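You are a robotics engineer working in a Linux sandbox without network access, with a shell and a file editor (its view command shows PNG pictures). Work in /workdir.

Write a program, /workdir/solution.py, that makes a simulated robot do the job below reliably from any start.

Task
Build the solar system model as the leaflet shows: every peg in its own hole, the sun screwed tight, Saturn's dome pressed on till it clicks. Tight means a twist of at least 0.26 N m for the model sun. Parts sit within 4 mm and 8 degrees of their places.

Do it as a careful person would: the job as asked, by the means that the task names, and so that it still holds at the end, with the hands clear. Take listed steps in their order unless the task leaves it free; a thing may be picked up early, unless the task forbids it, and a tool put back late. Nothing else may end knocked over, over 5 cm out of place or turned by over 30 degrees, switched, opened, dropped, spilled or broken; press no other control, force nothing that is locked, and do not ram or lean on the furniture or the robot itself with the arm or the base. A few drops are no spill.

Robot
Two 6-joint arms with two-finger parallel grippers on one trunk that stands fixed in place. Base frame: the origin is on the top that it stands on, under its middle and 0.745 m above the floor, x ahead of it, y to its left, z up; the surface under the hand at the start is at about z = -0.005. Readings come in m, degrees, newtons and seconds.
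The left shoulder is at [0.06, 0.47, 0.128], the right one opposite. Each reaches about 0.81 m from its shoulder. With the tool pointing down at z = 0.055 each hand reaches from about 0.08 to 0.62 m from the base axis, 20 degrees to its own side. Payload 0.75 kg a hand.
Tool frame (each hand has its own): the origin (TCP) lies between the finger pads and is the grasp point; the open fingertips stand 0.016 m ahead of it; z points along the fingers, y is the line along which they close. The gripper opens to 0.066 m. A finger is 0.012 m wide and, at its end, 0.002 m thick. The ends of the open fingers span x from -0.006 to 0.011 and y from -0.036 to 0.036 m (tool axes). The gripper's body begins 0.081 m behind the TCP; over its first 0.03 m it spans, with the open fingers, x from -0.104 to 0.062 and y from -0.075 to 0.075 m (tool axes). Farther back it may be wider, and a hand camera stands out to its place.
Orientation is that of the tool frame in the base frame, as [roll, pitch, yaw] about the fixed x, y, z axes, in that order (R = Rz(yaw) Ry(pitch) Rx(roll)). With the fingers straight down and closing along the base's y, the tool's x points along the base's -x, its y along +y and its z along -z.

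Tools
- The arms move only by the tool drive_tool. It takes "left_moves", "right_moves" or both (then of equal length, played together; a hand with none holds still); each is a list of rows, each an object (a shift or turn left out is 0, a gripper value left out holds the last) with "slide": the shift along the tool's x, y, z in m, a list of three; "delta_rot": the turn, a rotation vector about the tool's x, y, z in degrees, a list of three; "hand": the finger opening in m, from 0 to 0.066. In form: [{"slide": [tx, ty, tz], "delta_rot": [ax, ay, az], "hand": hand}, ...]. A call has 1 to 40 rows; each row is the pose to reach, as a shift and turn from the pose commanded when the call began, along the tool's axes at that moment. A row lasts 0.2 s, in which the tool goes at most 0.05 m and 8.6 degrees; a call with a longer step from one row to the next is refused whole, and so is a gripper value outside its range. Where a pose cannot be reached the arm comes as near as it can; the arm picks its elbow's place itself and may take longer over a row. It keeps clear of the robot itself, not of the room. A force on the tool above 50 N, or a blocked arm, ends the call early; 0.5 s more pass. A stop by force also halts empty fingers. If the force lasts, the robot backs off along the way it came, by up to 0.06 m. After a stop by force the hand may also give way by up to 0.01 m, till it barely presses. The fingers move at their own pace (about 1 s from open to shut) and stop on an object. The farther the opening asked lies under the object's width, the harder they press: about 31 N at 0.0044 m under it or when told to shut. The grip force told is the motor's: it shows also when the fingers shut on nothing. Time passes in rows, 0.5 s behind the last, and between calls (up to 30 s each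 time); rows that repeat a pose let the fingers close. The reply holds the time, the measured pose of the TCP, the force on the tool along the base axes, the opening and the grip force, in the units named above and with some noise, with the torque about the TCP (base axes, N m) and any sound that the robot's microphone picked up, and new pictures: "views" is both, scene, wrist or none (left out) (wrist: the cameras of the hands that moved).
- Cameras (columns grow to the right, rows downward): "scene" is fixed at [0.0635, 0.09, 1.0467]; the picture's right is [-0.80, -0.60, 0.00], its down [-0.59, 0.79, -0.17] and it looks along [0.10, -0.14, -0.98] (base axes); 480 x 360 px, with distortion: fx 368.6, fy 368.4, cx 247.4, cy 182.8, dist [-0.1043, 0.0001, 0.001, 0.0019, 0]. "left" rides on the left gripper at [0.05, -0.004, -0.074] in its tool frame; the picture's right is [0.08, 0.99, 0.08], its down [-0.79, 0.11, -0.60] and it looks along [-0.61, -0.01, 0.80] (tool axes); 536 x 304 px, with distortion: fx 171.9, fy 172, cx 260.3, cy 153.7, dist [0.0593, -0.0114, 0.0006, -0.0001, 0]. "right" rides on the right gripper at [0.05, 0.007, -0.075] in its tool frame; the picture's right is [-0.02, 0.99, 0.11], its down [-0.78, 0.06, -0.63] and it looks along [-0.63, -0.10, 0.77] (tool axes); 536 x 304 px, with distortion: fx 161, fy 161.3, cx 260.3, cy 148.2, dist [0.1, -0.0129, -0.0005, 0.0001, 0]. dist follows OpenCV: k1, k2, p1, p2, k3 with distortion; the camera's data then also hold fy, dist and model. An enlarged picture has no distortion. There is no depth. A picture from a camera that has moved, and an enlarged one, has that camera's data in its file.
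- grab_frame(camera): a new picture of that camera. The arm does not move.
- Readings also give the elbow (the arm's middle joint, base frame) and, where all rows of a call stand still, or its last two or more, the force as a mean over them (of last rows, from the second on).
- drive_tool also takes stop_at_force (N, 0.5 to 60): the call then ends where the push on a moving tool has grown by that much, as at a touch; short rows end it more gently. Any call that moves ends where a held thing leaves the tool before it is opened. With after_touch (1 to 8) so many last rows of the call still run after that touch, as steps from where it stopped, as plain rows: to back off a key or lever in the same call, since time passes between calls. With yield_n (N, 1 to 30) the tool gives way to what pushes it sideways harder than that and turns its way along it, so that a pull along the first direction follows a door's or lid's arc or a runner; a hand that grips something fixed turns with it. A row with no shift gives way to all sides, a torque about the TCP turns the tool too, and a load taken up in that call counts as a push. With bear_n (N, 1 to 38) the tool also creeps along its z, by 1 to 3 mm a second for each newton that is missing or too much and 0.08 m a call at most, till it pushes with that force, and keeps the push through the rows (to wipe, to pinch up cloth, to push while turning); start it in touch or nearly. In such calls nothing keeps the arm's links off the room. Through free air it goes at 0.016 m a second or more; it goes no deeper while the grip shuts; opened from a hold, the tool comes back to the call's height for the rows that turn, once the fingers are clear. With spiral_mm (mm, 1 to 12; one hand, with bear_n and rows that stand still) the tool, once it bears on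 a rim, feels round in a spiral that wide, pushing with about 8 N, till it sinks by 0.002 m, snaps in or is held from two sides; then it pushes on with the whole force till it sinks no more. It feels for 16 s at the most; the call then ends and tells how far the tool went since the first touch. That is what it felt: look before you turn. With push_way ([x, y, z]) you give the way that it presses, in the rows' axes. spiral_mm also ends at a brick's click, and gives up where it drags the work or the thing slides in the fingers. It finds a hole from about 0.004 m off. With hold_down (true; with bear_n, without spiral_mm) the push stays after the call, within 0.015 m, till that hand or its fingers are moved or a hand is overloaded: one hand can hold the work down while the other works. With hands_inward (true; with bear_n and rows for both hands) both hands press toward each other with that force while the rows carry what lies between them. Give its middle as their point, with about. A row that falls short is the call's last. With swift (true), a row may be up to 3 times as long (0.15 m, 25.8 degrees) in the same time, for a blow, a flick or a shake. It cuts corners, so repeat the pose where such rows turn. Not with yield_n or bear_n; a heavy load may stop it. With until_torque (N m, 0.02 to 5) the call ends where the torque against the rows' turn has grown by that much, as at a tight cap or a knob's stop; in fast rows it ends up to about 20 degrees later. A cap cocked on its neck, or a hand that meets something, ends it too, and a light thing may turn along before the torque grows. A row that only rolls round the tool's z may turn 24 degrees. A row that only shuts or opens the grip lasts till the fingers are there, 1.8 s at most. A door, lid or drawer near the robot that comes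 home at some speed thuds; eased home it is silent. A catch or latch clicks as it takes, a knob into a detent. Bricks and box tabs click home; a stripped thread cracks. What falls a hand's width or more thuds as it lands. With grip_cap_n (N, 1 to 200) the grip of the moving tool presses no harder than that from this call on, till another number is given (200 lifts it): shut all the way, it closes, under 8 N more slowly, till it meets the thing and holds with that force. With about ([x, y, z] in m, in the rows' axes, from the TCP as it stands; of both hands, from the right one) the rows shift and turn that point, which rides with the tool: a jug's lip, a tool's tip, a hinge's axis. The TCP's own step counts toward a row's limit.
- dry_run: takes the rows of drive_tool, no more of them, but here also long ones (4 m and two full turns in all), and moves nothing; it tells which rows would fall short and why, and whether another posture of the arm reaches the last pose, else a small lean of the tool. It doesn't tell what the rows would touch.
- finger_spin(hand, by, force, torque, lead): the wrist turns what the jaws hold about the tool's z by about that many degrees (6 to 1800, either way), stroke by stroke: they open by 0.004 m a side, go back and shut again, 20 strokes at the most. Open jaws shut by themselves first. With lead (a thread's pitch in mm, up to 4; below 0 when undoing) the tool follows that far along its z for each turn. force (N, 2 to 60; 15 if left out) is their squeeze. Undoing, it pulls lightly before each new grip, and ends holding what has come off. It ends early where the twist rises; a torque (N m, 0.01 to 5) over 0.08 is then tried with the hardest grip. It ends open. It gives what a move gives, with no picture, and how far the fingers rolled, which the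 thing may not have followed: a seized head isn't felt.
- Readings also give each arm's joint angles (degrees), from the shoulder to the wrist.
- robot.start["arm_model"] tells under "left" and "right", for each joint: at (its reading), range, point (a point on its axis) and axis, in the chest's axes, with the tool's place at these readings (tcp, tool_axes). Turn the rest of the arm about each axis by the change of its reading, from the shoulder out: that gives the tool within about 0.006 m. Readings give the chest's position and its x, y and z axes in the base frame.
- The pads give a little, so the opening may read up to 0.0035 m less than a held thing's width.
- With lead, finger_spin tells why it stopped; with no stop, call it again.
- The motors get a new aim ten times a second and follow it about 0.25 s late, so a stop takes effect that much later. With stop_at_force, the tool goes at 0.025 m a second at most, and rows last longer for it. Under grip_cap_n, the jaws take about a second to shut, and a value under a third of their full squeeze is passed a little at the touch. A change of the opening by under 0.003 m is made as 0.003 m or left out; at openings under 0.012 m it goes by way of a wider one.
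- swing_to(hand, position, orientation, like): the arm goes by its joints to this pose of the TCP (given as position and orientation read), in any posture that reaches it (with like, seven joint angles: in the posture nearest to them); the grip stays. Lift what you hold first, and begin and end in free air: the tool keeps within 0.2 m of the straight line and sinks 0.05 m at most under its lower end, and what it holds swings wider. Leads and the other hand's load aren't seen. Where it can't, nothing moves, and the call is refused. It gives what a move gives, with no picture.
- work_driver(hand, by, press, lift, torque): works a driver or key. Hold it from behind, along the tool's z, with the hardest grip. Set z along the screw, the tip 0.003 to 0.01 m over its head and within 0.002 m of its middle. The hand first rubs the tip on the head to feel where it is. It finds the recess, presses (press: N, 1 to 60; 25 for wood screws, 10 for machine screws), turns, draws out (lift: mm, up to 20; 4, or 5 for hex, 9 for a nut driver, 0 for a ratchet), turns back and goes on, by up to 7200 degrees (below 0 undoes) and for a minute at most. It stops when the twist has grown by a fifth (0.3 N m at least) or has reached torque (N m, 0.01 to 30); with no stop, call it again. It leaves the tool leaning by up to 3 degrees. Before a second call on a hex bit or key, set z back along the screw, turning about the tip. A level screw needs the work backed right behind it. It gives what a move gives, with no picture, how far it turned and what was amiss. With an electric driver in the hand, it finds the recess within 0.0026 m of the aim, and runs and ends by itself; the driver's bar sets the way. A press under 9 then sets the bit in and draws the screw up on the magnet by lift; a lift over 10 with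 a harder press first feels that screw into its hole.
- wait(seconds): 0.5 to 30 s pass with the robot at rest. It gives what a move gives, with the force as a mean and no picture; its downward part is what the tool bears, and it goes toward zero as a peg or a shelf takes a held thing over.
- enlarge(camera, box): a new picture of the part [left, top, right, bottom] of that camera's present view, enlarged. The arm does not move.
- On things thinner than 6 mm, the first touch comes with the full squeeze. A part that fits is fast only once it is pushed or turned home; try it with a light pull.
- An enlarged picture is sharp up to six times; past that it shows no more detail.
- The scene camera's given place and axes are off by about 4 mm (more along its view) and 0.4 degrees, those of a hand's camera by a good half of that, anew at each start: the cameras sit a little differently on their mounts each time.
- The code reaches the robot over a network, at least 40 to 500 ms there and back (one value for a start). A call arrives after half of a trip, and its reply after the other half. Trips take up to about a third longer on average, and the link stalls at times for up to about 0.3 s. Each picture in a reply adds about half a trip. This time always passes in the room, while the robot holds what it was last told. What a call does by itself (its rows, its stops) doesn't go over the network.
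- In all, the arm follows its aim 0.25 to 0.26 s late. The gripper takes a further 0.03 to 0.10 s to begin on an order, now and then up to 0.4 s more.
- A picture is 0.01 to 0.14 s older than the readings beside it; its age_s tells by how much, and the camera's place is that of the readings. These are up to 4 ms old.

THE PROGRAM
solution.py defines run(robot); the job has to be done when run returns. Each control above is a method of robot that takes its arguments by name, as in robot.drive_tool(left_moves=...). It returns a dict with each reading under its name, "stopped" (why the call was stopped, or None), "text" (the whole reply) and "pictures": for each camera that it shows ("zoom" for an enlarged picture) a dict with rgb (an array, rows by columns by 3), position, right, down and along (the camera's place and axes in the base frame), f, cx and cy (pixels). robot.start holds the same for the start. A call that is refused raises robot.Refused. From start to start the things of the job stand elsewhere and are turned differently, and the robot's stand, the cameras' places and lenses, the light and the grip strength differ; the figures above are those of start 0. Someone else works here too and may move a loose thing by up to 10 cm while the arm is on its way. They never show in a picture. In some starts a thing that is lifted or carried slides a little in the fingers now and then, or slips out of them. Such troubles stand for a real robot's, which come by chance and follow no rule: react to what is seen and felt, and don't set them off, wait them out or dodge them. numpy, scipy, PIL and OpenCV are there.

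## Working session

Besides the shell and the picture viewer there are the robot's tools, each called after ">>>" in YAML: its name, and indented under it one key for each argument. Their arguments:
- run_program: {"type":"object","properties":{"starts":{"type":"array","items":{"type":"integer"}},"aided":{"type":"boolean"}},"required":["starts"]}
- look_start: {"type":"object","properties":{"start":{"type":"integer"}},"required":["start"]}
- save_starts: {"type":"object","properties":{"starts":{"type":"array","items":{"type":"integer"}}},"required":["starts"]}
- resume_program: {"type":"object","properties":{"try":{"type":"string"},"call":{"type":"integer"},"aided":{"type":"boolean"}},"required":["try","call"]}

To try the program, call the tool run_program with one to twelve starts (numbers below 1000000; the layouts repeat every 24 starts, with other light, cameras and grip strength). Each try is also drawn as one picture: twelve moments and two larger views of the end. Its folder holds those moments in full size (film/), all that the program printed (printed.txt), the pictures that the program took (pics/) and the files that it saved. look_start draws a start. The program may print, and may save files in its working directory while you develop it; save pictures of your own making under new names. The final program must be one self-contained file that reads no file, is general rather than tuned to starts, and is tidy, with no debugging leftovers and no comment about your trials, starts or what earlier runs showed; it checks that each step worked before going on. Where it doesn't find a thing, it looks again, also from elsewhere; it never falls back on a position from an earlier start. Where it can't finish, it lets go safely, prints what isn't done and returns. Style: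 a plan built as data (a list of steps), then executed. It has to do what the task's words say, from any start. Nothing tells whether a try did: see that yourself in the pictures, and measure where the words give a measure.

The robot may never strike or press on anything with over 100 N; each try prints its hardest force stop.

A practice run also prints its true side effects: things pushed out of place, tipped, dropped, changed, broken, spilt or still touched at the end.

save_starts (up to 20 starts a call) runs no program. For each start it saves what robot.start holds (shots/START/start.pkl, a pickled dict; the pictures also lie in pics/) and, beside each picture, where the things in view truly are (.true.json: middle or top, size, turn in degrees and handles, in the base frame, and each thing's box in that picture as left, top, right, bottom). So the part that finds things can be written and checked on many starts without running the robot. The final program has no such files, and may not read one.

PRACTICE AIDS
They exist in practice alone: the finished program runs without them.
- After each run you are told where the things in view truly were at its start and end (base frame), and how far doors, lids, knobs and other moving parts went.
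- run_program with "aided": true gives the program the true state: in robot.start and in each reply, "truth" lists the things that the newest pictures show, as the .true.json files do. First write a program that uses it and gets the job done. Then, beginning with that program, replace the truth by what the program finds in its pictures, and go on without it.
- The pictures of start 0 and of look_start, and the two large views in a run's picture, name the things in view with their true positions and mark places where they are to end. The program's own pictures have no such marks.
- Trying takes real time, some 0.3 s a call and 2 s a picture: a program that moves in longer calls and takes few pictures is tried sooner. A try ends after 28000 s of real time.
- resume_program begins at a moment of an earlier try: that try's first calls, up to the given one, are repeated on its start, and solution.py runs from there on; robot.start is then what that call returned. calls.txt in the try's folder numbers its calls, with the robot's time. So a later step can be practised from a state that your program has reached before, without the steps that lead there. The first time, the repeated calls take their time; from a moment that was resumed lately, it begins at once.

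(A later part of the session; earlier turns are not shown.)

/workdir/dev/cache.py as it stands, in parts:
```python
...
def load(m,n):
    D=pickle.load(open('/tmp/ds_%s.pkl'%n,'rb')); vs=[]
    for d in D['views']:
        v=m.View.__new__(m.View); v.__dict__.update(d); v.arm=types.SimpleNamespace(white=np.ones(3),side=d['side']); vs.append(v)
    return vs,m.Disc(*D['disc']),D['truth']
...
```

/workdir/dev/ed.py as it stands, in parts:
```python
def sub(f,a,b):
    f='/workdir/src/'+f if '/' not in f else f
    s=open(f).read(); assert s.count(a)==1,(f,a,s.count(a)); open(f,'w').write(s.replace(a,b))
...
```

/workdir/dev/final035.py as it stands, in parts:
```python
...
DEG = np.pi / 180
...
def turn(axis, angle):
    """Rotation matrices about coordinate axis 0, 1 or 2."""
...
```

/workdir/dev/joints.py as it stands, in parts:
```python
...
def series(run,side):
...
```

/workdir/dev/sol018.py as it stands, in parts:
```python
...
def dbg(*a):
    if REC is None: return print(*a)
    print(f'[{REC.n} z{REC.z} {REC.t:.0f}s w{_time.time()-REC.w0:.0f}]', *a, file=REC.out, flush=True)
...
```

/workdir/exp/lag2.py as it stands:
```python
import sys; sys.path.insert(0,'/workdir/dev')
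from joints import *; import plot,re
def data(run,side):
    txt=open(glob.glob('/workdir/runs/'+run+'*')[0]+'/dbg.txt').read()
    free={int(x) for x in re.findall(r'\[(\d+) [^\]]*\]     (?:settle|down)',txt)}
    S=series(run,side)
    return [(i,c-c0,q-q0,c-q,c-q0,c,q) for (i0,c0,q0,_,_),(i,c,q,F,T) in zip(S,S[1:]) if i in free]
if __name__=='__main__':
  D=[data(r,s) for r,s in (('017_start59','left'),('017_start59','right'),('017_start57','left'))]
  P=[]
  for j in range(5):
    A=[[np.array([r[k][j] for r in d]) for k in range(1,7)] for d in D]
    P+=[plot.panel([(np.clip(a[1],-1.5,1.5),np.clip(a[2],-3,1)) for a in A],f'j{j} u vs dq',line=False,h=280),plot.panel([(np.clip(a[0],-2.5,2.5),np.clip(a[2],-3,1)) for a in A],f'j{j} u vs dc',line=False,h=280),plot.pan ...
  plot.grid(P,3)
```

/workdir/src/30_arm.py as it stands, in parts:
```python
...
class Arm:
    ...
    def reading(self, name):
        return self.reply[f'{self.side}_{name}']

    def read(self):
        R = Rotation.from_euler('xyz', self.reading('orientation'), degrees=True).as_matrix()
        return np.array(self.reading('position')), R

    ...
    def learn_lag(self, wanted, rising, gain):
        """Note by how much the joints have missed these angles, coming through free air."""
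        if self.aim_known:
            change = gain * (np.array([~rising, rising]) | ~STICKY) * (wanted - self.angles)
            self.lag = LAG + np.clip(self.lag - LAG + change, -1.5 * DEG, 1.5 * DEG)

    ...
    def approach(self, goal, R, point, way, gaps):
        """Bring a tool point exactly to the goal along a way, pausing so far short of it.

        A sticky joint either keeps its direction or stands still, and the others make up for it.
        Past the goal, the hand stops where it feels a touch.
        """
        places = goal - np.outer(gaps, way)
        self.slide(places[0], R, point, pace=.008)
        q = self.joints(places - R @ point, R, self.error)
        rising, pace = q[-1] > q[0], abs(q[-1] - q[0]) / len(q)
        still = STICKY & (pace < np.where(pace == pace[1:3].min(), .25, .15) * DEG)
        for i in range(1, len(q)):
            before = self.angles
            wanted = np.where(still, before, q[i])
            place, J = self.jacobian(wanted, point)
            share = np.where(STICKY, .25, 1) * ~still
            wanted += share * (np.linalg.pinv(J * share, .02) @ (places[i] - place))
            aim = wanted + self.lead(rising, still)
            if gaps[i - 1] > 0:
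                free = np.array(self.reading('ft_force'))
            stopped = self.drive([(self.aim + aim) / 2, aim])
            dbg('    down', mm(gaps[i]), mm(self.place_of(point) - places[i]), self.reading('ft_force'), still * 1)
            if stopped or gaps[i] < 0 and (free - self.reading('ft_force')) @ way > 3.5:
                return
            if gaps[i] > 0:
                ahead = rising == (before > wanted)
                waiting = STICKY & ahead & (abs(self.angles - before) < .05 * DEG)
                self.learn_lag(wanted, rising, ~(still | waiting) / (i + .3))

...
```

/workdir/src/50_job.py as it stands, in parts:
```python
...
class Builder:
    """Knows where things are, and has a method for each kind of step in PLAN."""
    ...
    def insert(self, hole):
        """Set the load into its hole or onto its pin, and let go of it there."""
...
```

>>> resume_program:
  try: "035_start162"
  call: 797

```text
start 162: the program ran to its end; ended at 1145 s after 0 calls; force stops 0; side effects: planets dome is still touched; picture: runs/043_start162/film.png
truly, at the start (base frame, m): model mercury middle [0.304, -0.309, 0.017], turned -99.0 degrees; model venus middle [0.351, 0.224, 0.025], turned 101.0 degrees; model earth middle [0.218, -0.152, 0.026], turned -152.0 degrees; model jupiter middle [0.457, 0.328, 0.033], turned -178.0 degrees; saturn bowl middle [0.352, -0.127, 0.027], turned -73.0 degrees; model uranus middle [0.276, 0.273, 0.029], turned 104.0 degrees; model neptune middle [0.305, 0.346, 0.028], turned 164.0 degrees; saturn ring middle [0.337, -0.211, 0.011], turned 78.0 degrees; model sun middle [0.428, -0.063, 0.019], turned 72.0 degrees; saturn dome middle [0.419, -0.208, 0.021], turned -88.0 degrees;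 orbit disc middle [0.333, 0.049, 0.013], turned -88.0 degrees; cream work board middle [0.333, 0.049, 0.004], turned -88.0 degrees; solar system leaflet middle [0.598, 0.028, 0.125], turned -86.0 degrees; pink t-shirt middle [0.38, -0.424, 0.024], its own corners (two of the hem, then the upper outer ends) [[0.387, -0.503, -0.007], [0.376, -0.432, -0.007], [0.477, -0.372, -0.007], [0.305, -0.482, -0.007]], the middle of its top edge [0.399, -0.34, -0.003], 20% lying open
truly, at the end (base frame, m): model mercury middle [0.293, 0.064, 0.028], turned 148.0 degrees; model venus middle [0.31, 0.003, 0.03], turned -162.0 degrees; model earth middle [0.313, 0.107, 0.031], turned -88.0 degrees; model mars middle [0.269, 0.023, 0.029], turned 81.0 degrees; model jupiter middle [0.385, 0.112, 0.038], turned 124.0 degrees; saturn bowl middle [0.399, -0.01, 0.032], turned -103.0 degrees; model uranus middle [0.33, -0.045, 0.033], turned -157.0 degrees; model neptune middle [0.437, 0.061, 0.033], turned -152.0 degrees; saturn ring middle [0.399, -0.011, 0.053], turned 16.0 degrees; model sun middle [0.335, 0.05, 0.046], turned 139.0 degrees; saturn dome middle [0.399, -0.008, 0.077], turned -99.0 degrees; orbit disc middle [0.335, 0.05, 0.013], turned -88.0 degrees; cream work board middle [0.334, 0.05, 0.004], turned -88.0 degrees; solar system leaflet middle [0.598, 0.028, 0.125], turned -86.0 degrees; teal work board middle [0.323, 0.049, -0.254], turned -88.0 degrees; pink t-shirt middle [0.38, -0.424, 0.024], its own corners (two of the hem, then the upper outer ends) [[0.387, -0.503, -0.007], [0.376, -0.432, -0.007], [0.477, -0.372, -0.007], [0.305, -0.482, -0.007]], the middle of its top edge [0.399, -0.34, -0.003], 20% lying open
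{'right_position': [0.3938, -0.0018, 0.0839], 'right_orientation': [178.7, -10.2, 73.8], 'right_ft_force': [4.0, 4.8, 1.4], 'right_wrist_torque': [-0.1, 0.04, -0.03], 'right_grip_width': 0.0313, 'right_gripper_force': 32.8, 'right_joint angles': [53.7, 41.1, 0.0, 55.4, 2.3, 73.4, 159.5], 'right_elbow': [0.203, -0.2749, 0.3148]}
```

>>> resume_program:
  try: "035_start162"
  call: 795

```text
start 162: the program ran to its end; ended at 1143 s after 0 calls; force stops 0; side effects: planets dome is still touched; picture: runs/044_start162/film.png
truly, at the start (base frame, m): model mercury middle [0.304, -0.309, 0.017], turned -99.0 degrees; model venus middle [0.351, 0.224, 0.025], turned 101.0 degrees; model earth middle [0.218, -0.152, 0.026], turned -152.0 degrees; model jupiter middle [0.457, 0.328, 0.033], turned -178.0 degrees; saturn bowl middle [0.352, -0.127, 0.027], turned -73.0 degrees; model uranus middle [0.276, 0.273, 0.029], turned 104.0 degrees; model neptune middle [0.305, 0.346, 0.028], turned 164.0 degrees; saturn ring middle [0.337, -0.211, 0.011], turned 78.0 degrees; model sun middle [0.428, -0.063, 0.019], turned 72.0 degrees; saturn dome middle [0.419, -0.208, 0.021], turned -88.0 degrees; orbit disc middle [0.333, 0.049, 0.013], turned -88.0 degrees; cream work board middle [0.333, 0.049, 0.004], turned -88.0 degrees; solar system leaflet middle [0.598, 0.028, 0.125], turned -86.0 degrees; pink t-shirt middle [0.38, -0.424, 0.024], its own corners (two of the hem, then the upper outer ends) [[0.387, -0.503, -0.007], [0.376, -0.432, -0.007], [0.477, -0.372, -0.007], [0.305, -0.482, -0.007]], the middle of its top edge [0.399, -0.34, -0.003], 20% lying open
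truly, at the end (base frame, m): model mercury middle [0.293, 0.064, 0.028], turned 148.0 degrees; model venus middle [0.31, 0.003, 0.03], turned -162.0 degrees; model earth middle [0.313, 0.107, 0.031], turned -88.0 degrees; model mars middle [0.269, 0.023, 0.029], turned 81.0 degrees; model jupiter middle [0.385, 0.112, 0.038], turned 124.0 degrees; saturn bowl middle [0.399, -0.01, 0.032], turned -103.0 degrees; model uranus middle [0.33, -0.045, 0.033], turned -157.0 degrees; model neptune middle [0.437, 0.061, 0.033], turned -152.0 degrees; saturn ring middle [0.399, -0.011, 0.053], turned 16.0 degrees; model sun middle [0.335, 0.05, 0.046], turned 139.0 degrees; saturn dome middle [0.399, -0.01, 0.086], turned -99.0 degrees; orbit disc middle [0.335, 0.05, 0.013], turned -88.0 degrees; cream work board middle [0.334, 0.05, 0.004], turned -88.0 degrees; solar system leaflet middle [0.598, 0.028, 0.125], turned -86.0 degrees; teal work board middle [0.323, 0.049, -0.254], turned -88.0 degrees; pink t-shirt middle [0.38, -0.424, 0.024], its own corners (two of the hem, then the upper outer ends) [[0.387, -0.503, -0.007], [0.376, -0.432, -0.007], [0.477, -0.372, -0.007], [0.305, -0.482, -0.007]], the middle of its top edge [0.399, -0.34, -0.003], 20% lying open
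{'right_position': [0.394, -0.0033, 0.0928], 'right_orientation': [178.5, -9.5, 74.0], 'right_ft_force': [-0.1, -1.0, -0.2], 'right_wrist_torque': [0.04, 0.0, -0.01], 'right_grip_width': 0.0313, 'right_gripper_force': 32.8, 'right_joint angles': [53.7, 41.1, 0.0, 53.8, 2.0, 75.7, 159.5], 'right_elbow': [0.203, -0.2749, 0.3148]}
```

```bash
cd /workdir; python3 dev/final.py >/dev/null
```

```text
(no output)
```

```bash
cd /workdir && cat exp/lag3.py exp/ins.py dev/replay.py; ls -d runs/*/dbg.txt | sed 's/runs.//;s/_.*//' | uniq -c | tr '\n' ' '
```

```text
import sys; sys.path.insert(0,'/workdir/dev'); sys.path.insert(0,'/workdir/exp')
from lag2 import *
np.set_printoptions(precision=2)
r=Replay('/workdir/runs/009_start52'); A={s:m.Arm(r,s) for s in('left','right')}
for run,side in (('017_start59','left'),('017_start59','right'),('017_start57','left'),('017_start57','right')):
    a=A[side]; D=data(run,side); E=[]; 
    def cart(c,q):
        (p,R),(p2,R2)=a.forward(c*m.DEG),a.forward(q*m.DEG); B=m.turn(2,q[0]*m.DEG)
        return np.r_[B.T@(p2-p)*1000,B.T@m.rotvec(R2@R.T)/m.DEG]
    for d0,d1 in zip(D,D[1:]):
        if d1[0]==d0[0]+1 and all(d[2][1]>.1 and d[2][2]>.1 for d in(d0,d1)): E.append(cart(*d1[5:7])-cart(*d0[5:7]))
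    E=np.array(E); print(run,side,len(E),'sd/sqrt2 rad,tan,z, rot',E.std(0)/2**.5); print(np.corrcoef(E[:,[0,2,4]].T)[[0,0,1],[1,2,2]])
    S=series(run,side); H=np.array([cart(q0,q) for (i0,c0,q0,_,_),(i,c,q,F,T) in zip(S,S[1:]) if abs(c-c0).max()<1e-4]); print(' holds',len(H),np.median(abs(H),0)*1.48)
import re,glob,sys,numpy as np
np.set_printoptions(precision=1,suppress=True,linewidth=200); ok=[]
for f in sorted(glob.glob('/workdir/runs/'+sys.argv[1]+'*/dbg.txt')):
    D=[]
    for l in open(f):
        n0=l.split()[0]; l=l.split('] ',1)[-1].strip(); n=[float(x) for x in re.findall(r'-?\d+\.?\d*',l)]
        if l.startswith('MOVE'): w=l.split(); name=w[1][:3]+' '+w[4][0]
        if l.startswith('down 18'): D=[]
        if l.startswith('down'): D.append(n)
        if l.startswith('in '):
            good=n[3]<-min(5,.55*n[4])
            if good: ok.append(D[3][1:4])
            else: print(f.split('/')[-2][9:],n0,name,*[f'{np.array(d[1:4])}' for d in D[2:6]],'F',np.array(D[3][4:7]),np.array(D[-1][4:7]),''.join(str(int(x)) for x in D[3][7:]))
ok=np.array(ok); print(len(ok),np.percentile(np.hypot(ok[:,0],ok[:,1]),[25,50,75,90,99]))
import pickle,glob,cv2,numpy as np,sys,types
np.set_printoptions(precision=4,suppress=True,linewidth=200)
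def load_src(extra=()):
    m=types.ModuleType('sol'); sys.modules['sol']=m; m.dbg=print; m.mm=lambda x:np.round(np.asarray(x)*1000,1)
    for f in sorted(glob.glob('/workdir/src/*.py'))+list(extra): exec(compile(open(f).read(),f,'exec'),m.__dict__)
    return m
class End(BaseException): pass
def zooms(run): return sorted(glob.glob(run+'/pics/*zoom.png'),key=lambda f:int(f.split('/')[-1].split('_')[0]))
def load_log(run):
    log=pickle.load(open(run+'/log.pkl','rb'))
    new=[l[2]['pictures']['zoom'] for l in log if l[0]=='enlarge' and 'refused' not in l[2] and 'file' not in l[2]['pictures']['zoom']]
    for p,f in zip(new[::-1],zooms(run)[::-1]): p['file']=f
    for c,p in log[0][2]['pictures'].items(): p.setdefault('file',f'{run}/pics/000_{c}.png')
    return log
def rgb(p): return cv2.imread(p['file'])[:,:,::-1].copy()
class Replay:
    class Refused(Exception): pass
    def __init__(s,run,stop=10**9):
        s.log=load_log(run); s.i=0; s.stop=stop; s.truth={}
        s.start=s.log[0][2]; s.tr(s.start)
        for c,p in s.start['pictures'].items(): p['rgb']=rgb(p)
    def tr(s,r):
        for t in r.get('truth') or []: s.truth[t['name'].split()[-1]]=t
    def __getattr__(s,name):
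        if name.startswith('__'): raise AttributeError(name)
        def f(**kw):
            s.i+=1
            if s.i>=len(s.log) or s.i>s.stop or s.log[s.i][0]!=name: raise End(s.i,name)
            r=s.log[s.i][2]
            if 'refused' in r: raise s.Refused(r['refused'])
            s.tr(r)
            if name=='enlarge':
                p=r['pictures']['zoom']; r=dict(r); r['pictures']={'zoom':dict(p,rgb=rgb(p))}
            return r
        return f
      2 008      12 009       1 010       1 011       1 012       1 013       1 014       1 015       1 016       3 017       6 018      12 019       2 020      12 021      12 022      12 023       6 024       8 028       6 030       4 031       3 032       2 033       3 034       2 040       3 041 
```

```bash
cd /workdir && cat exp/lag.py | head -40; cat exp/lag2.py | head -30; python3 exp/ins.py '0[24][1348]' | tail -50 | cut -c1-170
```

```text
import sys; sys.path.insert(0,'/workdir/dev')
from joints import *; import plot
D=[]
for run,side,bad in (('011','right',range(218,999)),('013','right',[206,208,216,217,225,226,234,235,243,244,252,253,261,262]+list(range(270,300))),('015','right',[207,208,210,211,234,235,237,238,262,264,266,268,270,271]+list(range(282,300)))):
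    S=series(run,side); D.append(np.array([np.r_[q-q0,c-q,q] for (i0,c0,q0,_,_),(i,c,q,F,T) in zip(S,S[1:]) if i>188 and i not in bad]))
ims=[plot.panel([(np.arcsinh(d[:,j]*2),d[:,6+j]) for d in D],f'joint {j}: u vs asinh(2dq)',line=False) for j in range(6)]
plot.grid(ims,3)
import sys; sys.path.insert(0,'/workdir/dev')
from joints import *; import plot,re
def data(run,side):
    txt=open(glob.glob('/workdir/runs/'+run+'*')[0]+'/dbg.txt').read()
    free={int(x) for x in re.findall(r'\[(\d+) [^\]]*\]     (?:settle|down)',txt)}
    S=series(run,side)
    return [(i,c-c0,q-q0,c-q,c-q0,c,q) for (i0,c0,q0,_,_),(i,c,q,F,T) in zip(S,S[1:]) if i in free]
if __name__=='__main__':
  D=[data(r,s) for r,s in (('017_start59','left'),('017_start59','right'),('017_start57','left'))]
  P=[]
  for j in range(5):
    A=[[np.array([r[k][j] for r in d]) for k in range(1,7)] for d in D]
    P+=[plot.panel([(np.clip(a[1],-1.5,1.5),np.clip(a[2],-3,1)) for a in A],f'j{j} u vs dq',line=False,h=280),plot.panel([(np.clip(a[0],-2.5,2.5),np.clip(a[2],-3,1)) for a in A],f'j{j} u vs dc',line=False,h=280),plot.panel([(a[5],np.clip(a[2],-3,1)) for a in A],f'j{j} u vs q',line=False,h=280)]
  plot.grid(P,3)
94 [238 sun r [-0.4 -0.4 -0.3] [-0.2 -0.3  0.8] [-0.1 -0.2  2.3] F [-0.6  0.1  1.6] [0.3 1.8 7.8] 100001
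94 [257 sun r [-0.8 -0.4  0.1] [-0.5 -0.3 -0.4] [0.3 0.9 2.2] [0.6 2.1 6.2] F [0.2 0.2 1.6] [-0.5  0.9 11.5] 100001
94 [272 sun r [ 0.2  0.4 -0.4] [-0.1  0.2 -0.2] [0.2 0.2 3. ] F [0.2 2.2 2.9] [ 0.4 -1.   6.9] 100000
94 [588 mar r [ 0.5  0.3 -0.2] [ 0.5 -0.8  0.4] [ 1.5 -0.1  2.1] F [0.3 1.  2.3] [1.3 2.  9.1] 100001
94 [788 bow r [-0.8  0.4  2. ] [-1.4  0.5 -1.8] [-1.6  0.4  2.2] F [2.  2.  1.4] [2.3 2.9 8.1] 110001
94 [797 bow r [-0.9  0.8  1.8] [-1.5 -0.3 -2.7] [-1.1 -0.1  2. ] F [2.4 2.1 1.7] [2.5 2.3 7.7] 110001
95 [464 mar l [ 0.8 -0.4  1.3] [0.9 0.4 0.5] [ 0.8 -0.4  1.5] F [ 1.  -4.3  2.3] [ 0.3 -3.4  8.2] 110001
95 [506 moo l [ 0.6  0.8 -1.3] [1.1 0.2 0.2] [ 1.3 -0.3  1.4] [ 1.3 -1.1  5.3] F [ 0.2 -1.5  1.8] [ 0.6  2.3 11.2] 100001
95 [614 ura l [-0.5 -2.8  5. ] [-1.  -1.5  0.3] [-0.7 -2.2  3.3] [ 0.4 -4.   6.1] F [ 1.2 -6.9  1.7] [ 2.  -6.3  6.9] 110001
106 [379 ven l [ 0.9  0.5 -2.4] [ 1.6 -0.5  1.8] [ 1.2 -1.6  1.9] F [ 1.1 -2.3  2.2] [ 2.2 -6.7  6.1] 110000
106 [389 ven l [ 1.7 -2.7  3.7] [ 1.9 -1.1  0.3] [ 1.9 -1.4  3.3] [ 1.7 -3.7  6. ] F [ 3.5 -7.2  1.3] [ 4.3 -9.3  5.5] 110000
106 [441 mer l [ 0.7  0.7 -1.8] [ 0.6  0.4 -1. ] [ 1.8 -0.7  2.1] [ 2.6 -2.3  5.5] F [ 1.6 -4.5  1.6] [ 3.7 -6.5  5.5] 110001
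106 [553 ear r [-0.2  0.6  0.7] [-0.6  0.2  0.1] [0.8 0.2 1.9] F [0.1 1.9 2.2] [2.  4.7 8.9] 110001
106 [593 nep r [-0.1  0.   0.5] [ 0.5 -0.4 -0.9] [ 1.2 -0.3  1.9] [1.2 1.7 6. ] F [2.  0.2 2.2] [2.1 1.1 8.1] 100000
107 [689 rin r [0.  0.7 0.3] [0.5 0.5 1.4] [ 0.5 -0.4  0.3] [1.6 1.9 4.2] F [3.  3.4 1.4] [4.8 5.5 5.6] 110000
107 [732 dom r [ 0.4 -0.1  1. ] [0.6 0.6 2.7] [1.6 1.7 3.1] F [2.5 3.9 1.6] [4.3 5.  5.7] 110001
108 [216 sun r [ 0.2  0.4 -0.4] [ 0.4  0.4 -0. ] [0.  0.9 0.5] [0.4 1.  4.4] F [0.4 1.3 2.1] [-0.6 -0.7  6.1] 100000
109 [568 ura r [ 0.8 -0.3  0.9] [-0.6  0.4  1. ] [0.4 0.2 1.3] [0.2 1.8 4.8] F [-0.1  1.9  2.1] [-1.1 -1.7 13.3] 100000
109 [577 ura r [-0.9  0.1 -0.3] [ 1.   0.5 -0.3] [1.6 0.8 2.5] F [0.  0.2 2.5] [ 0.  -1.6  8.8] 100000
110 [757 bow r [ 0.4 -0.4 -0.5] [ 0.4 -0.3  0.6] [0.7 0.2 0.8] [0.9 0.7 4.6] F [0.5 0.7 2.4] [ 0.4 -1.4  8.9] 100000
110 [767 bow r [-0.5 -0.4 -0.3] [ 0.6 -0.5 -0.4] [0.6 0.  0.8] [0.9 0.5 4.7] F [-0.4 -0.4  3.5] [-2.1 -3.2  8.4] 100000
112 [498 mar l [ 0.1  1.2 -1.3] [-1.2  0.6 -1.3] [ 0.1 -1.3  1.7] F [ 0.1 -2.8  0.4] [ 1.6 -7.9  6. ] 110000
112 [716 ura r [ 0.5 -0.3  1.1] [ 1.5 -0.4  0.9] [1.2 0.4 2.4] F [0.7 1.1 3.2] [1.5 1.2 8.7] 100000
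1 [797 nep l [-0.9  0.6 -0.2] [-1.2  0.5 -1. ] [-0.5 -0.8  1.5] [ 0.4 -2.2  5.2] F [-0.7  0.1  2.3] [-2.   2.7  7.4] 100000
1 [807 nep l [-0.5 -0.2  0.4] [ 0.6 -0.8  0.7] [ 1.  -0.2  1.5] [ 1.1 -0.8  5.5] F [0.5 0.  1.5] [0.2 2.1 7.7] 100000
19 [652 moo l [-0.4  0.  -0.5] [0.1 0.1 0. ] [ 0.1 -1.5  1.9] [ 1.7 -2.   5.8] F [0.3 3.6 1.8] [-1.   4.7  6.8] 101000
19 [693 ear r [-0.8 -0.4 -1.7] [-0.8  0.5  0.5] [-1.1  0.2  2.4] F [0.3 2.2 2.1] [0.7 5.6 8.7] 110001
22 [959 rin r [ 0.4  0.4 -0.1] [-0.3 -0.5 -0.4] [ 0.2  0.1 -0. ] [1.3 1.7 3.8] F [1.2 0.2 1.3] [0.8 0.8 6. ] 100001
4 [831 jup r [0.7 0.2 0.1] [1.9 1.  2.9] [0.9 0.5 1. ] [0.9 0.6 4.9] F [-0.6  0.2  1.8] [-7.1 -6.5  7.3] 101000
4 [841 jup r [1.7 1.1 4.2] [0.4 0.7 1.2] [0.7 0.3 1.6] [0.6 0.6 5. ] F [-3.9 -4.2  1.4] [-2.3 -2.9  5.8] 101000
113 [557 nep l [-0.3  0.1  1.7] [ 0.3  0.1 -0.9] [0.5 0.2 2. ] F [ 2.3 -1.7  1.4] [ 1.8 -2.2  5.3] 110001
122 [588 ura r [-0.2 -0.1 -0.4] [ 0.1  0.2 -0.3] [0.8 1.7 2.7] F [1.7 1.4 2.3] [1.1 0.9 6.9] 100000
137 [561 nep l [ 0.8  0.3 -0.8] [1.1 0.1 1.9] [ 1.3 -0.1  2.7] F [ 1.  -1.5  2.3] [ 3.2 -4.1  8.5] 110001
137 [570 nep l [ 1.  -1.1  1.1] [ 0.9 -0.5  3. ] [ 0.5 -1.7  2.5] F [ 1.2 -2.   2.1] [ 2.5 -2.5  6.1] 110001
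137 [742 dom r [ 0.  -0.2 -0.4] [0.4 1.3 2.6] [0.5 0.2 1.5] [1.2 1.3 4.2] F [3.6 4.5 1.8] [2.5 3.  1.2] 110001
5 [586 ura l [-1.1  0.3  0.4] [-0.6 -2.1  3.4] [-0.1 -0.9  3.1] [ 0.7 -1.9  3.8] F [ 1.2 -3.6  2.3] [ 1.5 -7.   7.7] 110000
5 [596 ura l [ 0.1 -0.6  3.2] [1.1 0.3 0.5] [ 0.1 -0.2  2.1] [ 1.9 -1.9  5.3] F [ 1.5 -5.3  0.8] [ 0.5 -6.2  5.3] 110000
5 [639 jup r [1.1 1.  1.4] [1.5 1.6 1.8] [1.1 1.  3.3] [1.6 1.4 5.7] F [2.2 3.4 0.7] [3.7 6.  8. ] 110001
7 [470 mar l [ 0.5  1.3 -1.2] [-1.4 -0.1  0.6] [-1.6 -0.9  1.9] [ 0.  -0.9  4.9] F [-0.8 -0.1  1.6] [-0.1 -0.1  5.3] 100000
153 [629 jup l [0.6 0.5 0.2] [ 0.   1.7 -1.6] [ 0.3 -0.4  2.2] F [ 2.5 -5.   1.2] [ 3.6 -2.8  7.5] 110001
153 [672 bow r [ 0.5  0.1 -0. ] [ 0.2 -0.  -0.2] [ 0.1 -0.   0.6] [ 0.3 -0.2  4.2] F [0.3 0.1 2.7] [0.3 0.4 9.8] 100001
156 [484 moo l [-0.9 -0.7 -0.1] [-1.  -0.4 -0.1] [-0.8 -1.1  2.3] F [-0.4  0.3  1.7] [-1.7  2.   7.8] 100001
156 [526 ear l [ 0.9 -1.1  0.1] [ 0.5 -0.5 -0.7] [ 1.  -0.6  1.8] [ 1.9 -1.3  5.4] F [ 1.1 -0.4  3. ] [-0.4  1.5  9.5] 100001
156 [535 ear l [ 1.5 -0.8 -0.2] [-2.1  0.6 -1.9] [-0.9 -0.5  1.9] F [ 0.  -2.1  2.2] [ 0.7 -0.6  7. ] 100001
156 [606 ura l [ 0.1 -1.6  1.5] [-0.3 -0.9  0.7] [-0.3 -1.5  2.1] [ 0.4 -2.6  6.1] F [ 1.1 -1.6  2.1] [ 1.  -3.9  9.3] 110001
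156 [724 bow r [-0.7 -0.5 -1.1] [ 0.5  0.8 -0.8] [0.4 0.4 1.9] [1.6 0.8 5.9] F [1.5 0.3 2.2] [-2.1 -2.9  7.7] 100000
162 [521 ear l [-0.2  0.5 -1. ] [ 1.3 -0.4  0. ] [ 1.5 -1.7  1.2] [ 2.2 -2.6  5.3] F [ 0.5 -1.1  3. ] [-1.5  1.7  8.4] 100000
162 [594 ura l [-0.4 -0.1 -1.5] [ 0.   0.2 -1.4] [ 0.3 -0.6  2. ] [ 0.5 -0.7  5.5] F [ 3.4 -7.9  1.2] [ 1.1 -5.9  6.7] 110001
162 [701 rin r [1.  0.1 0.9] [ 0.1 -1.1 -1.4] [0.4 0.8 0.3] [0.9 1.8 4.1] F [2.6 3.3 0.7] [4.2 6.1 6.3] 110001
471 [0.4 0.7 1.  1.3 2. ]
```

```bash
cd /workdir && cat dev/joints.py && export OMP_NUM_THREADS=1 && cat > exp/lag4.py <<'E'
import sys; sys.path.insert(0,'/workdir/dev')
from joints import *; import re
np.set_printoptions(precision=2,suppress=True)
out=[]
for f in sorted(glob.glob('/workdir/runs/0[24][12348]_*/dbg.txt')):
    run=f.split('/')[-2]; txt=open(f).read()
    firsts=[int(x) for x in re.findall(r'\[(\d+) [^\]]*\]     down 18',txt)]
    for side in ('left','right'):
        try: S={s[0]:s for s in series(run,side)}
        except Exception as e: print(run,e); continue
        for n in firsts:
            if all(k in S for k in range(n-1,n+4)):
                prev=max(k for k in S if k<n-1)
                out.append((run,side,n,np.array([S[k][1] for k in [prev]+list(range(n-1,n+4))]),np.array([S[k][2] for k in [prev]+list(range(n-1,n+4))])))
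pickle.dump(out,open('/tmp/app.pkl','wb')); print(len(out))
E
python3 exp/lag4.py
```

```text
import sys; sys.path.insert(0,'/workdir/dev')
from replay import *
m=load_src()
def series(run,side):
    log=load_log(glob.glob('/workdir/runs/'+run+'*')[0]); st=log[0][2]
    for p in st['pictures'].values(): p['rgb']=np.zeros((304,536,3),'u1')
    a=m.Arm(types.SimpleNamespace(start=st),side); aim=None; out=[]
    for i,(name,kw,r) in enumerate(log):
        if 'refused' in r or name in('enlarge','start'): continue
        a.reply=r
        if name=='swing_to' and kw['hand']==side: aim=np.array(kw['position']),m.Rotation.from_euler('xyz',kw['orientation'],degrees=True).as_matrix()
        elif name=='drive_tool' and side+'_moves' in kw:
            row=kw[side+'_moves'][-1]
            if r['stopped'] or 'bear_n' in kw: aim=a.read()
            elif aim is not None: aim=aim[0]+aim[1]@row['slide'],aim[1]@m.rot(np.array(row['delta_rot'])*m.DEG)
        else: continue
        if aim is not None: out.append((i,a.joints(*aim)/m.DEG,a.joints(*a.read())/m.DEG,a.reading('ft_force'),a.reading('wrist_torque')))
    return out
if __name__=='__main__':
    np.set_printoptions(precision=2,formatter={'float':lambda x:'%6.2f'%x})
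    S=series(sys.argv[1],sys.argv[2]); lo,hi=(map(int,sys.argv[3:5]) if len(sys.argv)>3 else (0,9999))
    for (i0,c0,q0,_,_),(i,c,q,F,T) in zip(S,S[1:]):
        if lo<=i<=hi: print(i,'dc',c-c0,'dq',q-q0,'u',c-q)
023_start115 [Errno 2] No such file or directory: '/workdir/runs/023_start115/log.pkl'
023_start115 [Errno 2] No such file or directory: '/workdir/runs/023_start115/log.pkl'
761
```

```bash
cd /workdir && cat > exp/lag5.py <<'E'
import pickle,numpy as np
np.set_printoptions(precision=2,suppress=True,linewidth=200)
D=pickle.load(open('/tmp/app.pkl','rb'))
C=np.array([d[3] for d in D]); Q=np.array([d[4] for d in D])   # idx0 prev, 1 first slide, 2..5 steps
for j in (1,2):
    dq=np.diff(Q[:,:,j],axis=1); u=(C-Q)[:,2:,j]
    tot=dq[:,1:].sum(1)
    for nm,sel in (('rise',tot>.8),('fall',tot<-.8)):
        sg=np.sign(tot)
        for nm2,s2 in (('same',dq[:,0]*sg>.2),('rev',dq[:,0]*sg<-.2),('none',abs(dq[:,0])<=.2)):
          for nm3,s3 in (('slow',abs(tot)<4),('fast',abs(tot)>=4)):
            k=sel&s2&s3
            if k.sum()<5: continue
            r=u[k]-u[k][:,1:].mean(1,keepdims=True)
            print('j',j,nm,nm2,nm3,k.sum(),'mean u',u[k].mean(0),'sd',u[k].std(0),'dq',dq[k,1:].mean(0),'corr with last',np.corrcoef(u[k].T)[3,:3])
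E
python3 exp/lag5.py
```

```text
j 1 rise same slow 263 mean u [-0.38 -0.4  -0.39 -0.37] sd [0.17 0.18 0.18 0.2 ] dq [0.53 0.41 0.43 0.43] corr with last [0.48 0.64 0.77]
j 1 rise same fast 7 mean u [-0.14 -0.13 -0.18 -0.13] sd [0.08 0.1  0.1  0.11] dq [1.43 0.89 1.   0.92] corr with last [ 0.13  0.15 -0.38]
j 1 rise rev slow 13 mean u [-0.35 -0.37 -0.33 -0.37] sd [0.22 0.16 0.15 0.18] dq [0.19 0.43 0.33 0.44] corr with last [0.72 0.58 0.48]
j 1 rise none slow 69 mean u [-0.43 -0.43 -0.44 -0.45] sd [0.19 0.16 0.16 0.17] dq [0.36 0.34 0.36 0.37] corr with last [0.52 0.51 0.63]
j 2 rise same slow 527 mean u [-0.15 -0.04 -0.01  0.01] sd [0.34 0.32 0.32 0.34] dq [0.63 0.52 0.68 0.68] corr with last [0.46 0.6  0.65]
j 2 rise same fast 93 mean u [-0.03 -0.03  0.01 -0.14] sd [0.32 0.28 0.32 0.32] dq [1.18 1.03 0.99 1.22] corr with last [0.53 0.5  0.57]
j 2 rise rev slow 28 mean u [-0.2  -0.18 -0.05  0.07] sd [0.33 0.34 0.23 0.3 ] dq [1.09 0.69 0.73 0.79] corr with last [0.12 0.32 0.25]
j 2 rise rev fast 12 mean u [-0.09 -0.09  0.11 -0.16] sd [0.31 0.35 0.36 0.3 ] dq [1.3  0.95 0.81 1.36] corr with last [0.49 0.43 0.43]
j 2 rise none slow 32 mean u [-0.04  0.02  0.03  0.03] sd [0.28 0.41 0.3  0.32] dq [0.69 0.63 0.67 0.64] corr with last [0.51 0.64 0.82]
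j 2 rise none fast 13 mean u [-0.02  0.05 -0.06 -0.21] sd [0.35 0.28 0.25 0.26] dq [1.07 0.88 1.06 1.46] corr with last [-0.16  0.22 -0.23]
```

```bash
cd /workdir && cat > exp/lag6.py <<'E'
import pickle,numpy as np
np.set_printoptions(precision=3,suppress=True,linewidth=200)
D=pickle.load(open('/tmp/app.pkl','rb'))
C=np.array([d[3] for d in D]); Q=np.array([d[4] for d in D])
for j in (1,2,3,4):
    dq=np.diff(Q[:,:,j],axis=1); u=(C-Q)[:,2:,j]; k=(dq[:,1:].sum(1)>.8)|(j>2)
    print('joint',j,k.sum(),'regress',np.linalg.lstsq(np.c_[u[k,:3],np.ones(k.sum())],u[k,3],rcond=None)[0])
    for g in ([.77,.43,.3,.23],[.5,.5,.5,.5],[.4,.4,.4,.4],[.3,.3,.3,.3],[.6,.6,.6,.6],[.3,.5,.4,.4],[1,1,1,1]):
        st={}; E=[]
        for d,uu,kk in zip(D,u,k):
            if not kk: continue
            l=.5*st.get(d[:2],u[k].mean())+.5*u[k].mean(); e=[]
            for i in range(4): e.append(uu[i]-l); l+=g[i]*(uu[i]-l)
            st[d[:2]]=l; E.append(e)
        E=np.array(E); print('  ',g,'rms',np.sqrt((E**2).mean(0)),'p95',np.percentile(abs(E[:,3]),[95,99]),'mean',E[:,3].mean().round(3))
E
python3 exp/lag6.py
```

```text
joint 1 352 regress [ 0.077  0.164  0.69  -0.017]
   [0.77, 0.43, 0.3, 0.23] rms [0.175 0.124 0.129 0.142] p95 [0.266 0.29 ] mean 0.009
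   [0.5, 0.5, 0.5, 0.5] rms [0.178 0.131 0.123 0.134] p95 [0.241 0.278] mean 0.009
   [0.4, 0.4, 0.4, 0.4] rms [0.176 0.136 0.125 0.137] p95 [0.25  0.284] mean 0.009
   [0.3, 0.3, 0.3, 0.3] rms [0.175 0.144 0.13  0.143] p95 [0.249 0.303] mean 0.007
   [0.6, 0.6, 0.6, 0.6] rms [0.179 0.126 0.123 0.132] p95 [0.243 0.278] mean 0.01
   [0.3, 0.5, 0.4, 0.4] rms [0.176 0.145 0.123 0.137] p95 [0.251 0.291] mean 0.009
   [1, 1, 1, 1] rms [0.184 0.133 0.132 0.137] p95 [0.255 0.334] mean 0.011
joint 2 705 regress [0.031 0.28  0.451 0.003]
   [0.77, 0.43, 0.3, 0.23] rms [0.311 0.258 0.272 0.271] p95 [0.556 0.696] mean 0.042
   [0.5, 0.5, 0.5, 0.5] rms [0.316 0.244 0.255 0.257] p95 [0.492 0.697] mean 0.019
   [0.4, 0.4, 0.4, 0.4] rms [0.315 0.246 0.252 0.255] p95 [0.483 0.685] mean 0.024
   [0.3, 0.3, 0.3, 0.3] rms [0.315 0.253 0.252 0.255] p95 [0.508 0.683] mean 0.028
   [0.6, 0.6, 0.6, 0.6] rms [0.318 0.245 0.26  0.261] p95 [0.512 0.7  ] mean 0.013
   [0.3, 0.5, 0.4, 0.4] rms [0.316 0.253 0.249 0.253] p95 [0.477 0.681] mean 0.019
   [1, 1, 1, 1] rms [0.326 0.289 0.285 0.291] p95 [0.598 0.807] mean -0.008
joint 3 761 regress [0.083 0.063 0.667 0.004]
   [0.77, 0.43, 0.3, 0.23] rms [0.28  0.159 0.178 0.176] p95 [0.351 0.505] mean -0.004
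   [0.5, 0.5, 0.5, 0.5] rms [0.281 0.177 0.172 0.163] p95 [0.33  0.453] mean -0.003
   [0.4, 0.4, 0.4, 0.4] rms [0.278 0.191 0.178 0.165] p95 [0.338 0.452] mean -0.004
   [0.3, 0.3, 0.3, 0.3] rms [0.275 0.206 0.19  0.172] p95 [0.346 0.467] mean -0.004
   [0.6, 0.6, 0.6, 0.6] rms [0.283 0.167 0.17  0.163] p95 [0.335 0.49 ] mean -0.003
   [0.3, 0.5, 0.4, 0.4] rms [0.278 0.208 0.175 0.165] p95 [0.343 0.462] mean -0.004
   [1, 1, 1, 1] rms [0.288 0.17  0.176 0.173] p95 [0.355 0.61 ] mean -0.001
joint 4 761 regress [ 0.06   0.245  0.449 -0.066]
   [0.77, 0.43, 0.3, 0.23] rms [0.271 0.268 0.26  0.257] p95 [0.514 0.697] mean -0.025
   [0.5, 0.5, 0.5, 0.5] rms [0.276 0.249 0.249 0.248] p95 [0.497 0.647] mean -0.009
   [0.4, 0.4, 0.4, 0.4] rms [0.274 0.247 0.245 0.246] p95 [0.47  0.626] mean -0.013
   [0.3, 0.3, 0.3, 0.3] rms [0.272 0.249 0.244 0.247] p95 [0.47 0.64] mean -0.016
   [0.6, 0.6, 0.6, 0.6] rms [0.279 0.253 0.254 0.251] p95 [0.508 0.686] mean -0.004
   [0.3, 0.5, 0.4, 0.4] rms [0.275 0.249 0.244 0.246] p95 [0.478 0.632] mean -0.009
   [1, 1, 1, 1] rms [0.288 0.297 0.286 0.283] p95 [0.594 0.807] mean 0.009
```

```bash
cd /workdir && PYTHONPATH=dev python3 - <<'E'
from ed import sub
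sub('src/30_arm.py', "self.learn_lag(wanted, rising, ~(still | waiting) / (i + .3))", "self.learn_lag(wanted, rising, .5 * ~(still | waiting))")
E
grep -n "learn_lag" src/30_arm.py; cat dev/ed.py
cat > exp/sat2.py <<'E'
_pick = Builder.pick
def _p(b, part, g):
    if part.name == 'ring': g = g._replace(axes=g.axes @ turn(0, 5 * DEG))
    _pick(b, part, g); dbg('AXIS', b.arm.load.axis, b.arm.reading('gripper_force'))
Builder.pick = _p
_sl = Builder.see_load
def _l(b): _sl(b); dbg('AXIS', b.arm.load.axis, b.arm.reading('gripper_force'), b.arm.reading('grip_width'))
Builder.see_load = _l
PLAN = [('survey', 'table'), ('fit', 'bowl'), ('fit', 'ring'), ('fit', 'dome'), ('click', 'dome')]
E
sh dev/mk.sh exp/sat2.py
```

```text
166:    def learn_lag(self, wanted, rising, gain):
185:            self.learn_lag(q[-1], rising[-1], .6 * ((abs(q[-1] - q[-3]) > .4 * DEG) | ~STICKY))
229:                self.learn_lag(wanted, rising, .5 * ~(still | waiting))
def sub(f,a,b):
    f='/workdir/src/'+f if '/' not in f else f
    s=open(f).read(); assert s.count(a)==1,(f,a,s.count(a)); open(f,'w').write(s.replace(a,b))
def between(f,a,b,new):
    f='/workdir/src/'+f if '/' not in f else f
    s=open(f).read(); assert s.count(a)==1,(a,s.count(a)); i=s.index(a); j=s.index(b,i+1) if b else len(s); open(f,'w').write(s[:i]+new+s[j:])
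```

>>> run_program:
  starts: [155,162,153,157]
  aided: true

```text
start 155: the program ran to its end; ended at 940 s after 948 calls; force stops 0; side effects: none; picture: runs/045_start155/film.png
truly, at the start (base frame, m): model venus middle [0.346, 0.325, 0.033], turned -60.0 degrees; model earth middle [0.153, 0.023, 0.028], turned -14.0 degrees; model mars middle [0.45, 0.346, 0.026], turned -82.0 degrees; model jupiter middle [0.454, 0.219, 0.041], turned -141.0 degrees; saturn bowl middle [0.332, -0.179, 0.035], turned 57.0 degrees; model uranus middle [0.317, 0.203, 0.036], turned 170.0 degrees; model neptune middle [0.396, 0.311, 0.036], turned 64.0 degrees; saturn ring middle [0.318, -0.238, 0.019], turned 88.0 degrees; model sun middle [0.403, -0.137, 0.035], turned -59.0 degrees; saturn dome middle [0.4, -0.242, 0.029], turned -93.0 degrees; orbit disc middle [0.337, 0.023, 0.021], turned -93.0 degrees; cream work board middle [0.337, 0.023, 0.012], turned -93.0 degrees; solar system leaflet middle [0.601, 0.009, 0.132], turned -93.0 degrees; pink t-shirt middle [0.342, -0.453, 0.031], its own corners (two of the hem, then the upper outer ends) [[0.343, -0.532, 0.001], [0.338, -0.459, 0.001], [0.443, -0.409, 0.0], [0.263, -0.503, 0.0]], the middle of its top edge [0.369, -0.37, 0.004], 20% lying open
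truly, at the end (base frame, m): model mercury middle [0.227, -0.198, 0.031], turned 63.0 degrees; model venus middle [0.346, 0.325, 0.033], turned -60.0 degrees; model earth middle [0.153, 0.023, 0.028], turned -14.0 degrees; model mars middle [0.45, 0.346, 0.026], turned -82.0 degrees; model jupiter middle [0.454, 0.219, 0.041], turned -141.0 degrees; saturn bowl middle [0.396, -0.042, 0.04], turned 8.0 degrees; model uranus middle [0.317, 0.203, 0.036], turned 170.0 degrees; model neptune middle [0.396, 0.311, 0.036], turned 64.0 degrees; saturn ring middle [0.39, -0.09, 0.021], turned 47.0 degrees; model sun middle [0.403, -0.137, 0.035], turned -59.0 degrees; saturn dome middle [0.4, -0.242, 0.029], turned -93.0 degrees; pink t-shirt middle [0.342, -0.453, 0.031], its own corners (two of the hem, then the upper outer ends) [[0.343, -0.532, 0.001], [0.338, -0.459, 0.001], [0.443, -0.409, 0.0], [0.263, -0.503, 0.0]], the middle of its top edge [0.369, -0.37, 0.004], 20% lying open
Trouble: the ring slipped out of the fingers
Trouble: the ring is nowhere to be seen
Trouble: the ring is nowhere to be seen
Trouble: the ring is nowhere to be seen
Trouble: the ring is nowhere to be seen
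Not done: fit ring, fit dome, click dome

start 162: the program ran to its end; ended at 382 s after 315 calls; force stops 0; side effects: none; picture: runs/045_start162/film.png
truly, at the start (base frame, m): model mercury middle [0.304, -0.309, 0.017], turned -99.0 degrees; model venus middle [0.351, 0.224, 0.025], turned 101.0 degrees; model earth middle [0.218, -0.152, 0.026], turned -152.0 degrees; model jupiter middle [0.457, 0.328, 0.033], turned -178.0 degrees; saturn bowl middle [0.352, -0.127, 0.027], turned -73.0 degrees; model uranus middle [0.276, 0.273, 0.029], turned 104.0 degrees; model neptune middle [0.305, 0.346, 0.028], turned 164.0 degrees; saturn ring middle [0.337, -0.211, 0.011], turned 78.0 degrees; model sun middle [0.428, -0.063, 0.019], turned 72.0 degrees; saturn dome middle [0.419, -0.208, 0.021], turned -88.0 degrees; orbit disc middle [0.333, 0.049, 0.013], turned -88.0 degrees; cream work board middle [0.333, 0.049, 0.004], turned -88.0 degrees; solar system leaflet middle [0.598, 0.028, 0.125], turned -86.0 degrees; pink t-shirt middle [0.38, -0.424, 0.024], its own corners (two of the hem, then the upper outer ends) [[0.387, -0.503, -0.007], [0.376, -0.432, -0.007], [0.477, -0.372, -0.007], [0.305, -0.482, -0.007]], the middle of its top edge [0.399, -0.34, -0.003], 20% lying open
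truly, at the end (base frame, m): model mercury middle [0.304, -0.309, 0.017], turned -99.0 degrees; model venus middle [0.351, 0.224, 0.025], turned 101.0 degrees; model mars middle [0.434, 0.236, 0.024], turned 42.0 degrees; model jupiter middle [0.457, 0.328, 0.033], turned -178.0 degrees; saturn bowl middle [0.398, -0.01, 0.032], turned -102.0 degrees; model uranus middle [0.276, 0.273, 0.029], turned 104.0 degrees; model neptune middle [0.305, 0.346, 0.028], turned 164.0 degrees; saturn ring middle [0.398, -0.01, 0.053], turned 30.0 degrees; model sun middle [0.428, -0.063, 0.019], turned 72.0 degrees; saturn dome middle [0.398, -0.01, 0.065], turned -149.0 degrees; pink t-shirt middle [0.38, -0.424, 0.024], its own corners (two of the hem, then the upper outer ends) [[0.387, -0.503, -0.007], [0.376, -0.432, -0.007], [0.477, -0.372, -0.007], [0.305, -0.482, -0.007]], the middle of its top edge [0.399, -0.34, -0.003], 20% lying open
The model is built.

start 153: the program ran to its end; ended at 322 s after 303 calls; force stops 0; side effects: none; picture: runs/045_start153/film.png
truly, at the start (base frame, m): model mercury middle [0.205, -0.249, 0.023], turned 103.0 degrees; model venus middle [0.286, 0.186, 0.025], turned -97.0 degrees; model earth middle [0.167, -0.284, 0.02], turned -55.0 degrees; model mars middle [0.388, 0.153, 0.024], turned 107.0 degrees; model jupiter middle [0.255, 0.124, 0.033], turned -126.0 degrees; saturn bowl middle [0.297, -0.187, 0.027], turned -66.0 degrees; model uranus middle [0.165, 0.117, 0.028], turned -112.0 degrees; model neptune middle [0.357, 0.178, 0.028], turned -113.0 degrees; model moon middle [0.156, 0.269, 0.002], turned -1.0 degrees; saturn ring middle [0.311, -0.284, 0.011], turned 77.0 degrees;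 model sun middle [0.432, -0.198, 0.018], turned 1.0 degrees; saturn dome middle [0.391, -0.276, 0.021], turned -85.0 degrees; orbit disc middle [0.291, -0.026, 0.013], turned -85.0 degrees; cream work board middle [0.291, -0.026, 0.005], turned -85.0 degrees; solar system leaflet middle [0.561, -0.018, 0.125], turned -82.0 degrees; pink t-shirt middle [0.366, -0.496, 0.024], its own corners (two of the hem, then the upper outer ends) [[0.378, -0.575, -0.006], [0.363, -0.504, -0.007], [0.459, -0.438, -0.007], [0.295, -0.558, -0.007]], the middle of its top edge [0.38, -0.411, -0.003], 20% lying open
truly, at the end (base frame, m): model mercury middle [0.205, -0.248, 0.023], turned 103.0 degrees; model venus middle [0.286, 0.186, 0.025], turned -97.0 degrees; model earth middle [0.167, -0.284, 0.02], turned -55.0 degrees; model mars middle [0.388, 0.153, 0.024], turned 107.0 degrees; model jupiter middle [0.255, 0.124, 0.033], turned -126.0 degrees; saturn bowl middle [0.358, -0.082, 0.032], turned -66.0 degrees; model uranus middle [0.165, 0.117, 0.028], turned -112.0 degrees; model neptune middle [0.357, 0.178, 0.028], turned -113.0 degrees; model moon middle [0.156, 0.269, 0.002], turned -1.0 degrees; saturn ring middle [0.358, -0.082, 0.052], turned 48.0 degrees; model sun middle [0.432, -0.198, 0.018], turned 0.0 degrees; saturn dome middle [0.358, -0.082, 0.065], turned -87.0 degrees; pink t-shirt middle [0.366, -0.496, 0.024], its own corners (two of the hem, then the upper outer ends) [[0.378, -0.575, -0.006], [0.363, -0.504, -0.007], [0.459, -0.438, -0.007], [0.295, -0.558, -0.007]], the middle of its top edge [0.38, -0.411, -0.003], 20% lying open
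The model is built.

start 157: the program ran to its end; ended at 478 s after 318 calls; force stops 0; side effects: none; picture: runs/045_start157/film.png
truly, at the start (base frame, m): model mercury middle [0.119, -0.354, 0.02], turned 151.0 degrees; model venus middle [0.464, 0.138, 0.023], turned -107.0 degrees; model earth middle [0.137, -0.174, 0.023], turned 103.0 degrees; model mars middle [0.366, 0.26, 0.022], turned 167.0 degrees; model jupiter middle [0.356, 0.133, 0.036], turned 107.0 degrees; saturn bowl middle [0.276, -0.248, 0.03], turned -102.0 degrees; model uranus middle [0.166, 0.137, 0.026], turned 76.0 degrees; model neptune middle [0.444, 0.215, 0.031], turned -35.0 degrees; saturn ring middle [0.269, -0.325, 0.014], turned 81.0 degrees; model sun middle [0.342, -0.198, 0.022], turned 99.0 degrees; saturn dome middle [0.35, -0.333, 0.024], turned -96.0 degrees; orbit disc middle [0.3, -0.068, 0.016], turned -96.0 degrees; cream work board middle [0.3, -0.068, 0.008], turned -96.0 degrees; solar system leaflet middle [0.563, -0.095, 0.128], turned -96.0 degrees; pink t-shirt middle [0.281, -0.543, 0.027], its own corners (two of the hem, then the upper outer ends) [[0.278, -0.622, -0.004], [0.277, -0.55, -0.004], [0.384, -0.504, -0.004], [0.199, -0.59, -0.004]], the middle of its top edge [0.312, -0.462, 0.0], 20% lying open
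truly, at the end (base frame, m): model mercury middle [0.119, -0.354, 0.02], turned 151.0 degrees; model venus middle [0.464, 0.138, 0.023], turned -107.0 degrees; model earth middle [0.137, -0.174, 0.023], turned 103.0 degrees; model mars middle [0.366, 0.26, 0.022], turned 167.0 degrees; model jupiter middle [0.356, 0.133, 0.036], turned 107.0 degrees; saturn bowl middle [0.356, -0.135, 0.035], turned -151.0 degrees; model uranus middle [0.166, 0.137, 0.026], turned 76.0 degrees; model neptune middle [0.444, 0.215, 0.031], turned -35.0 degrees; saturn ring middle [0.356, -0.136, 0.056], turned -75.0 degrees; model sun middle [0.343, -0.198, 0.022], turned 99.0 degrees; saturn dome middle [0.356, -0.135, 0.068], turned 146.0 degrees; pink t-shirt middle [0.281, -0.543, 0.027], its own corners (two of the hem, then the upper outer ends) [[0.278, -0.622, -0.004], [0.277, -0.55, -0.004], [0.384, -0.504, -0.004], [0.199, -0.59, -0.004]], the middle of its top edge [0.312, -0.462, 0.0], 20% lying open; orbit disc middle [0.301, -0.067, 0.016], turned -96.0 degrees
The model is built.
```

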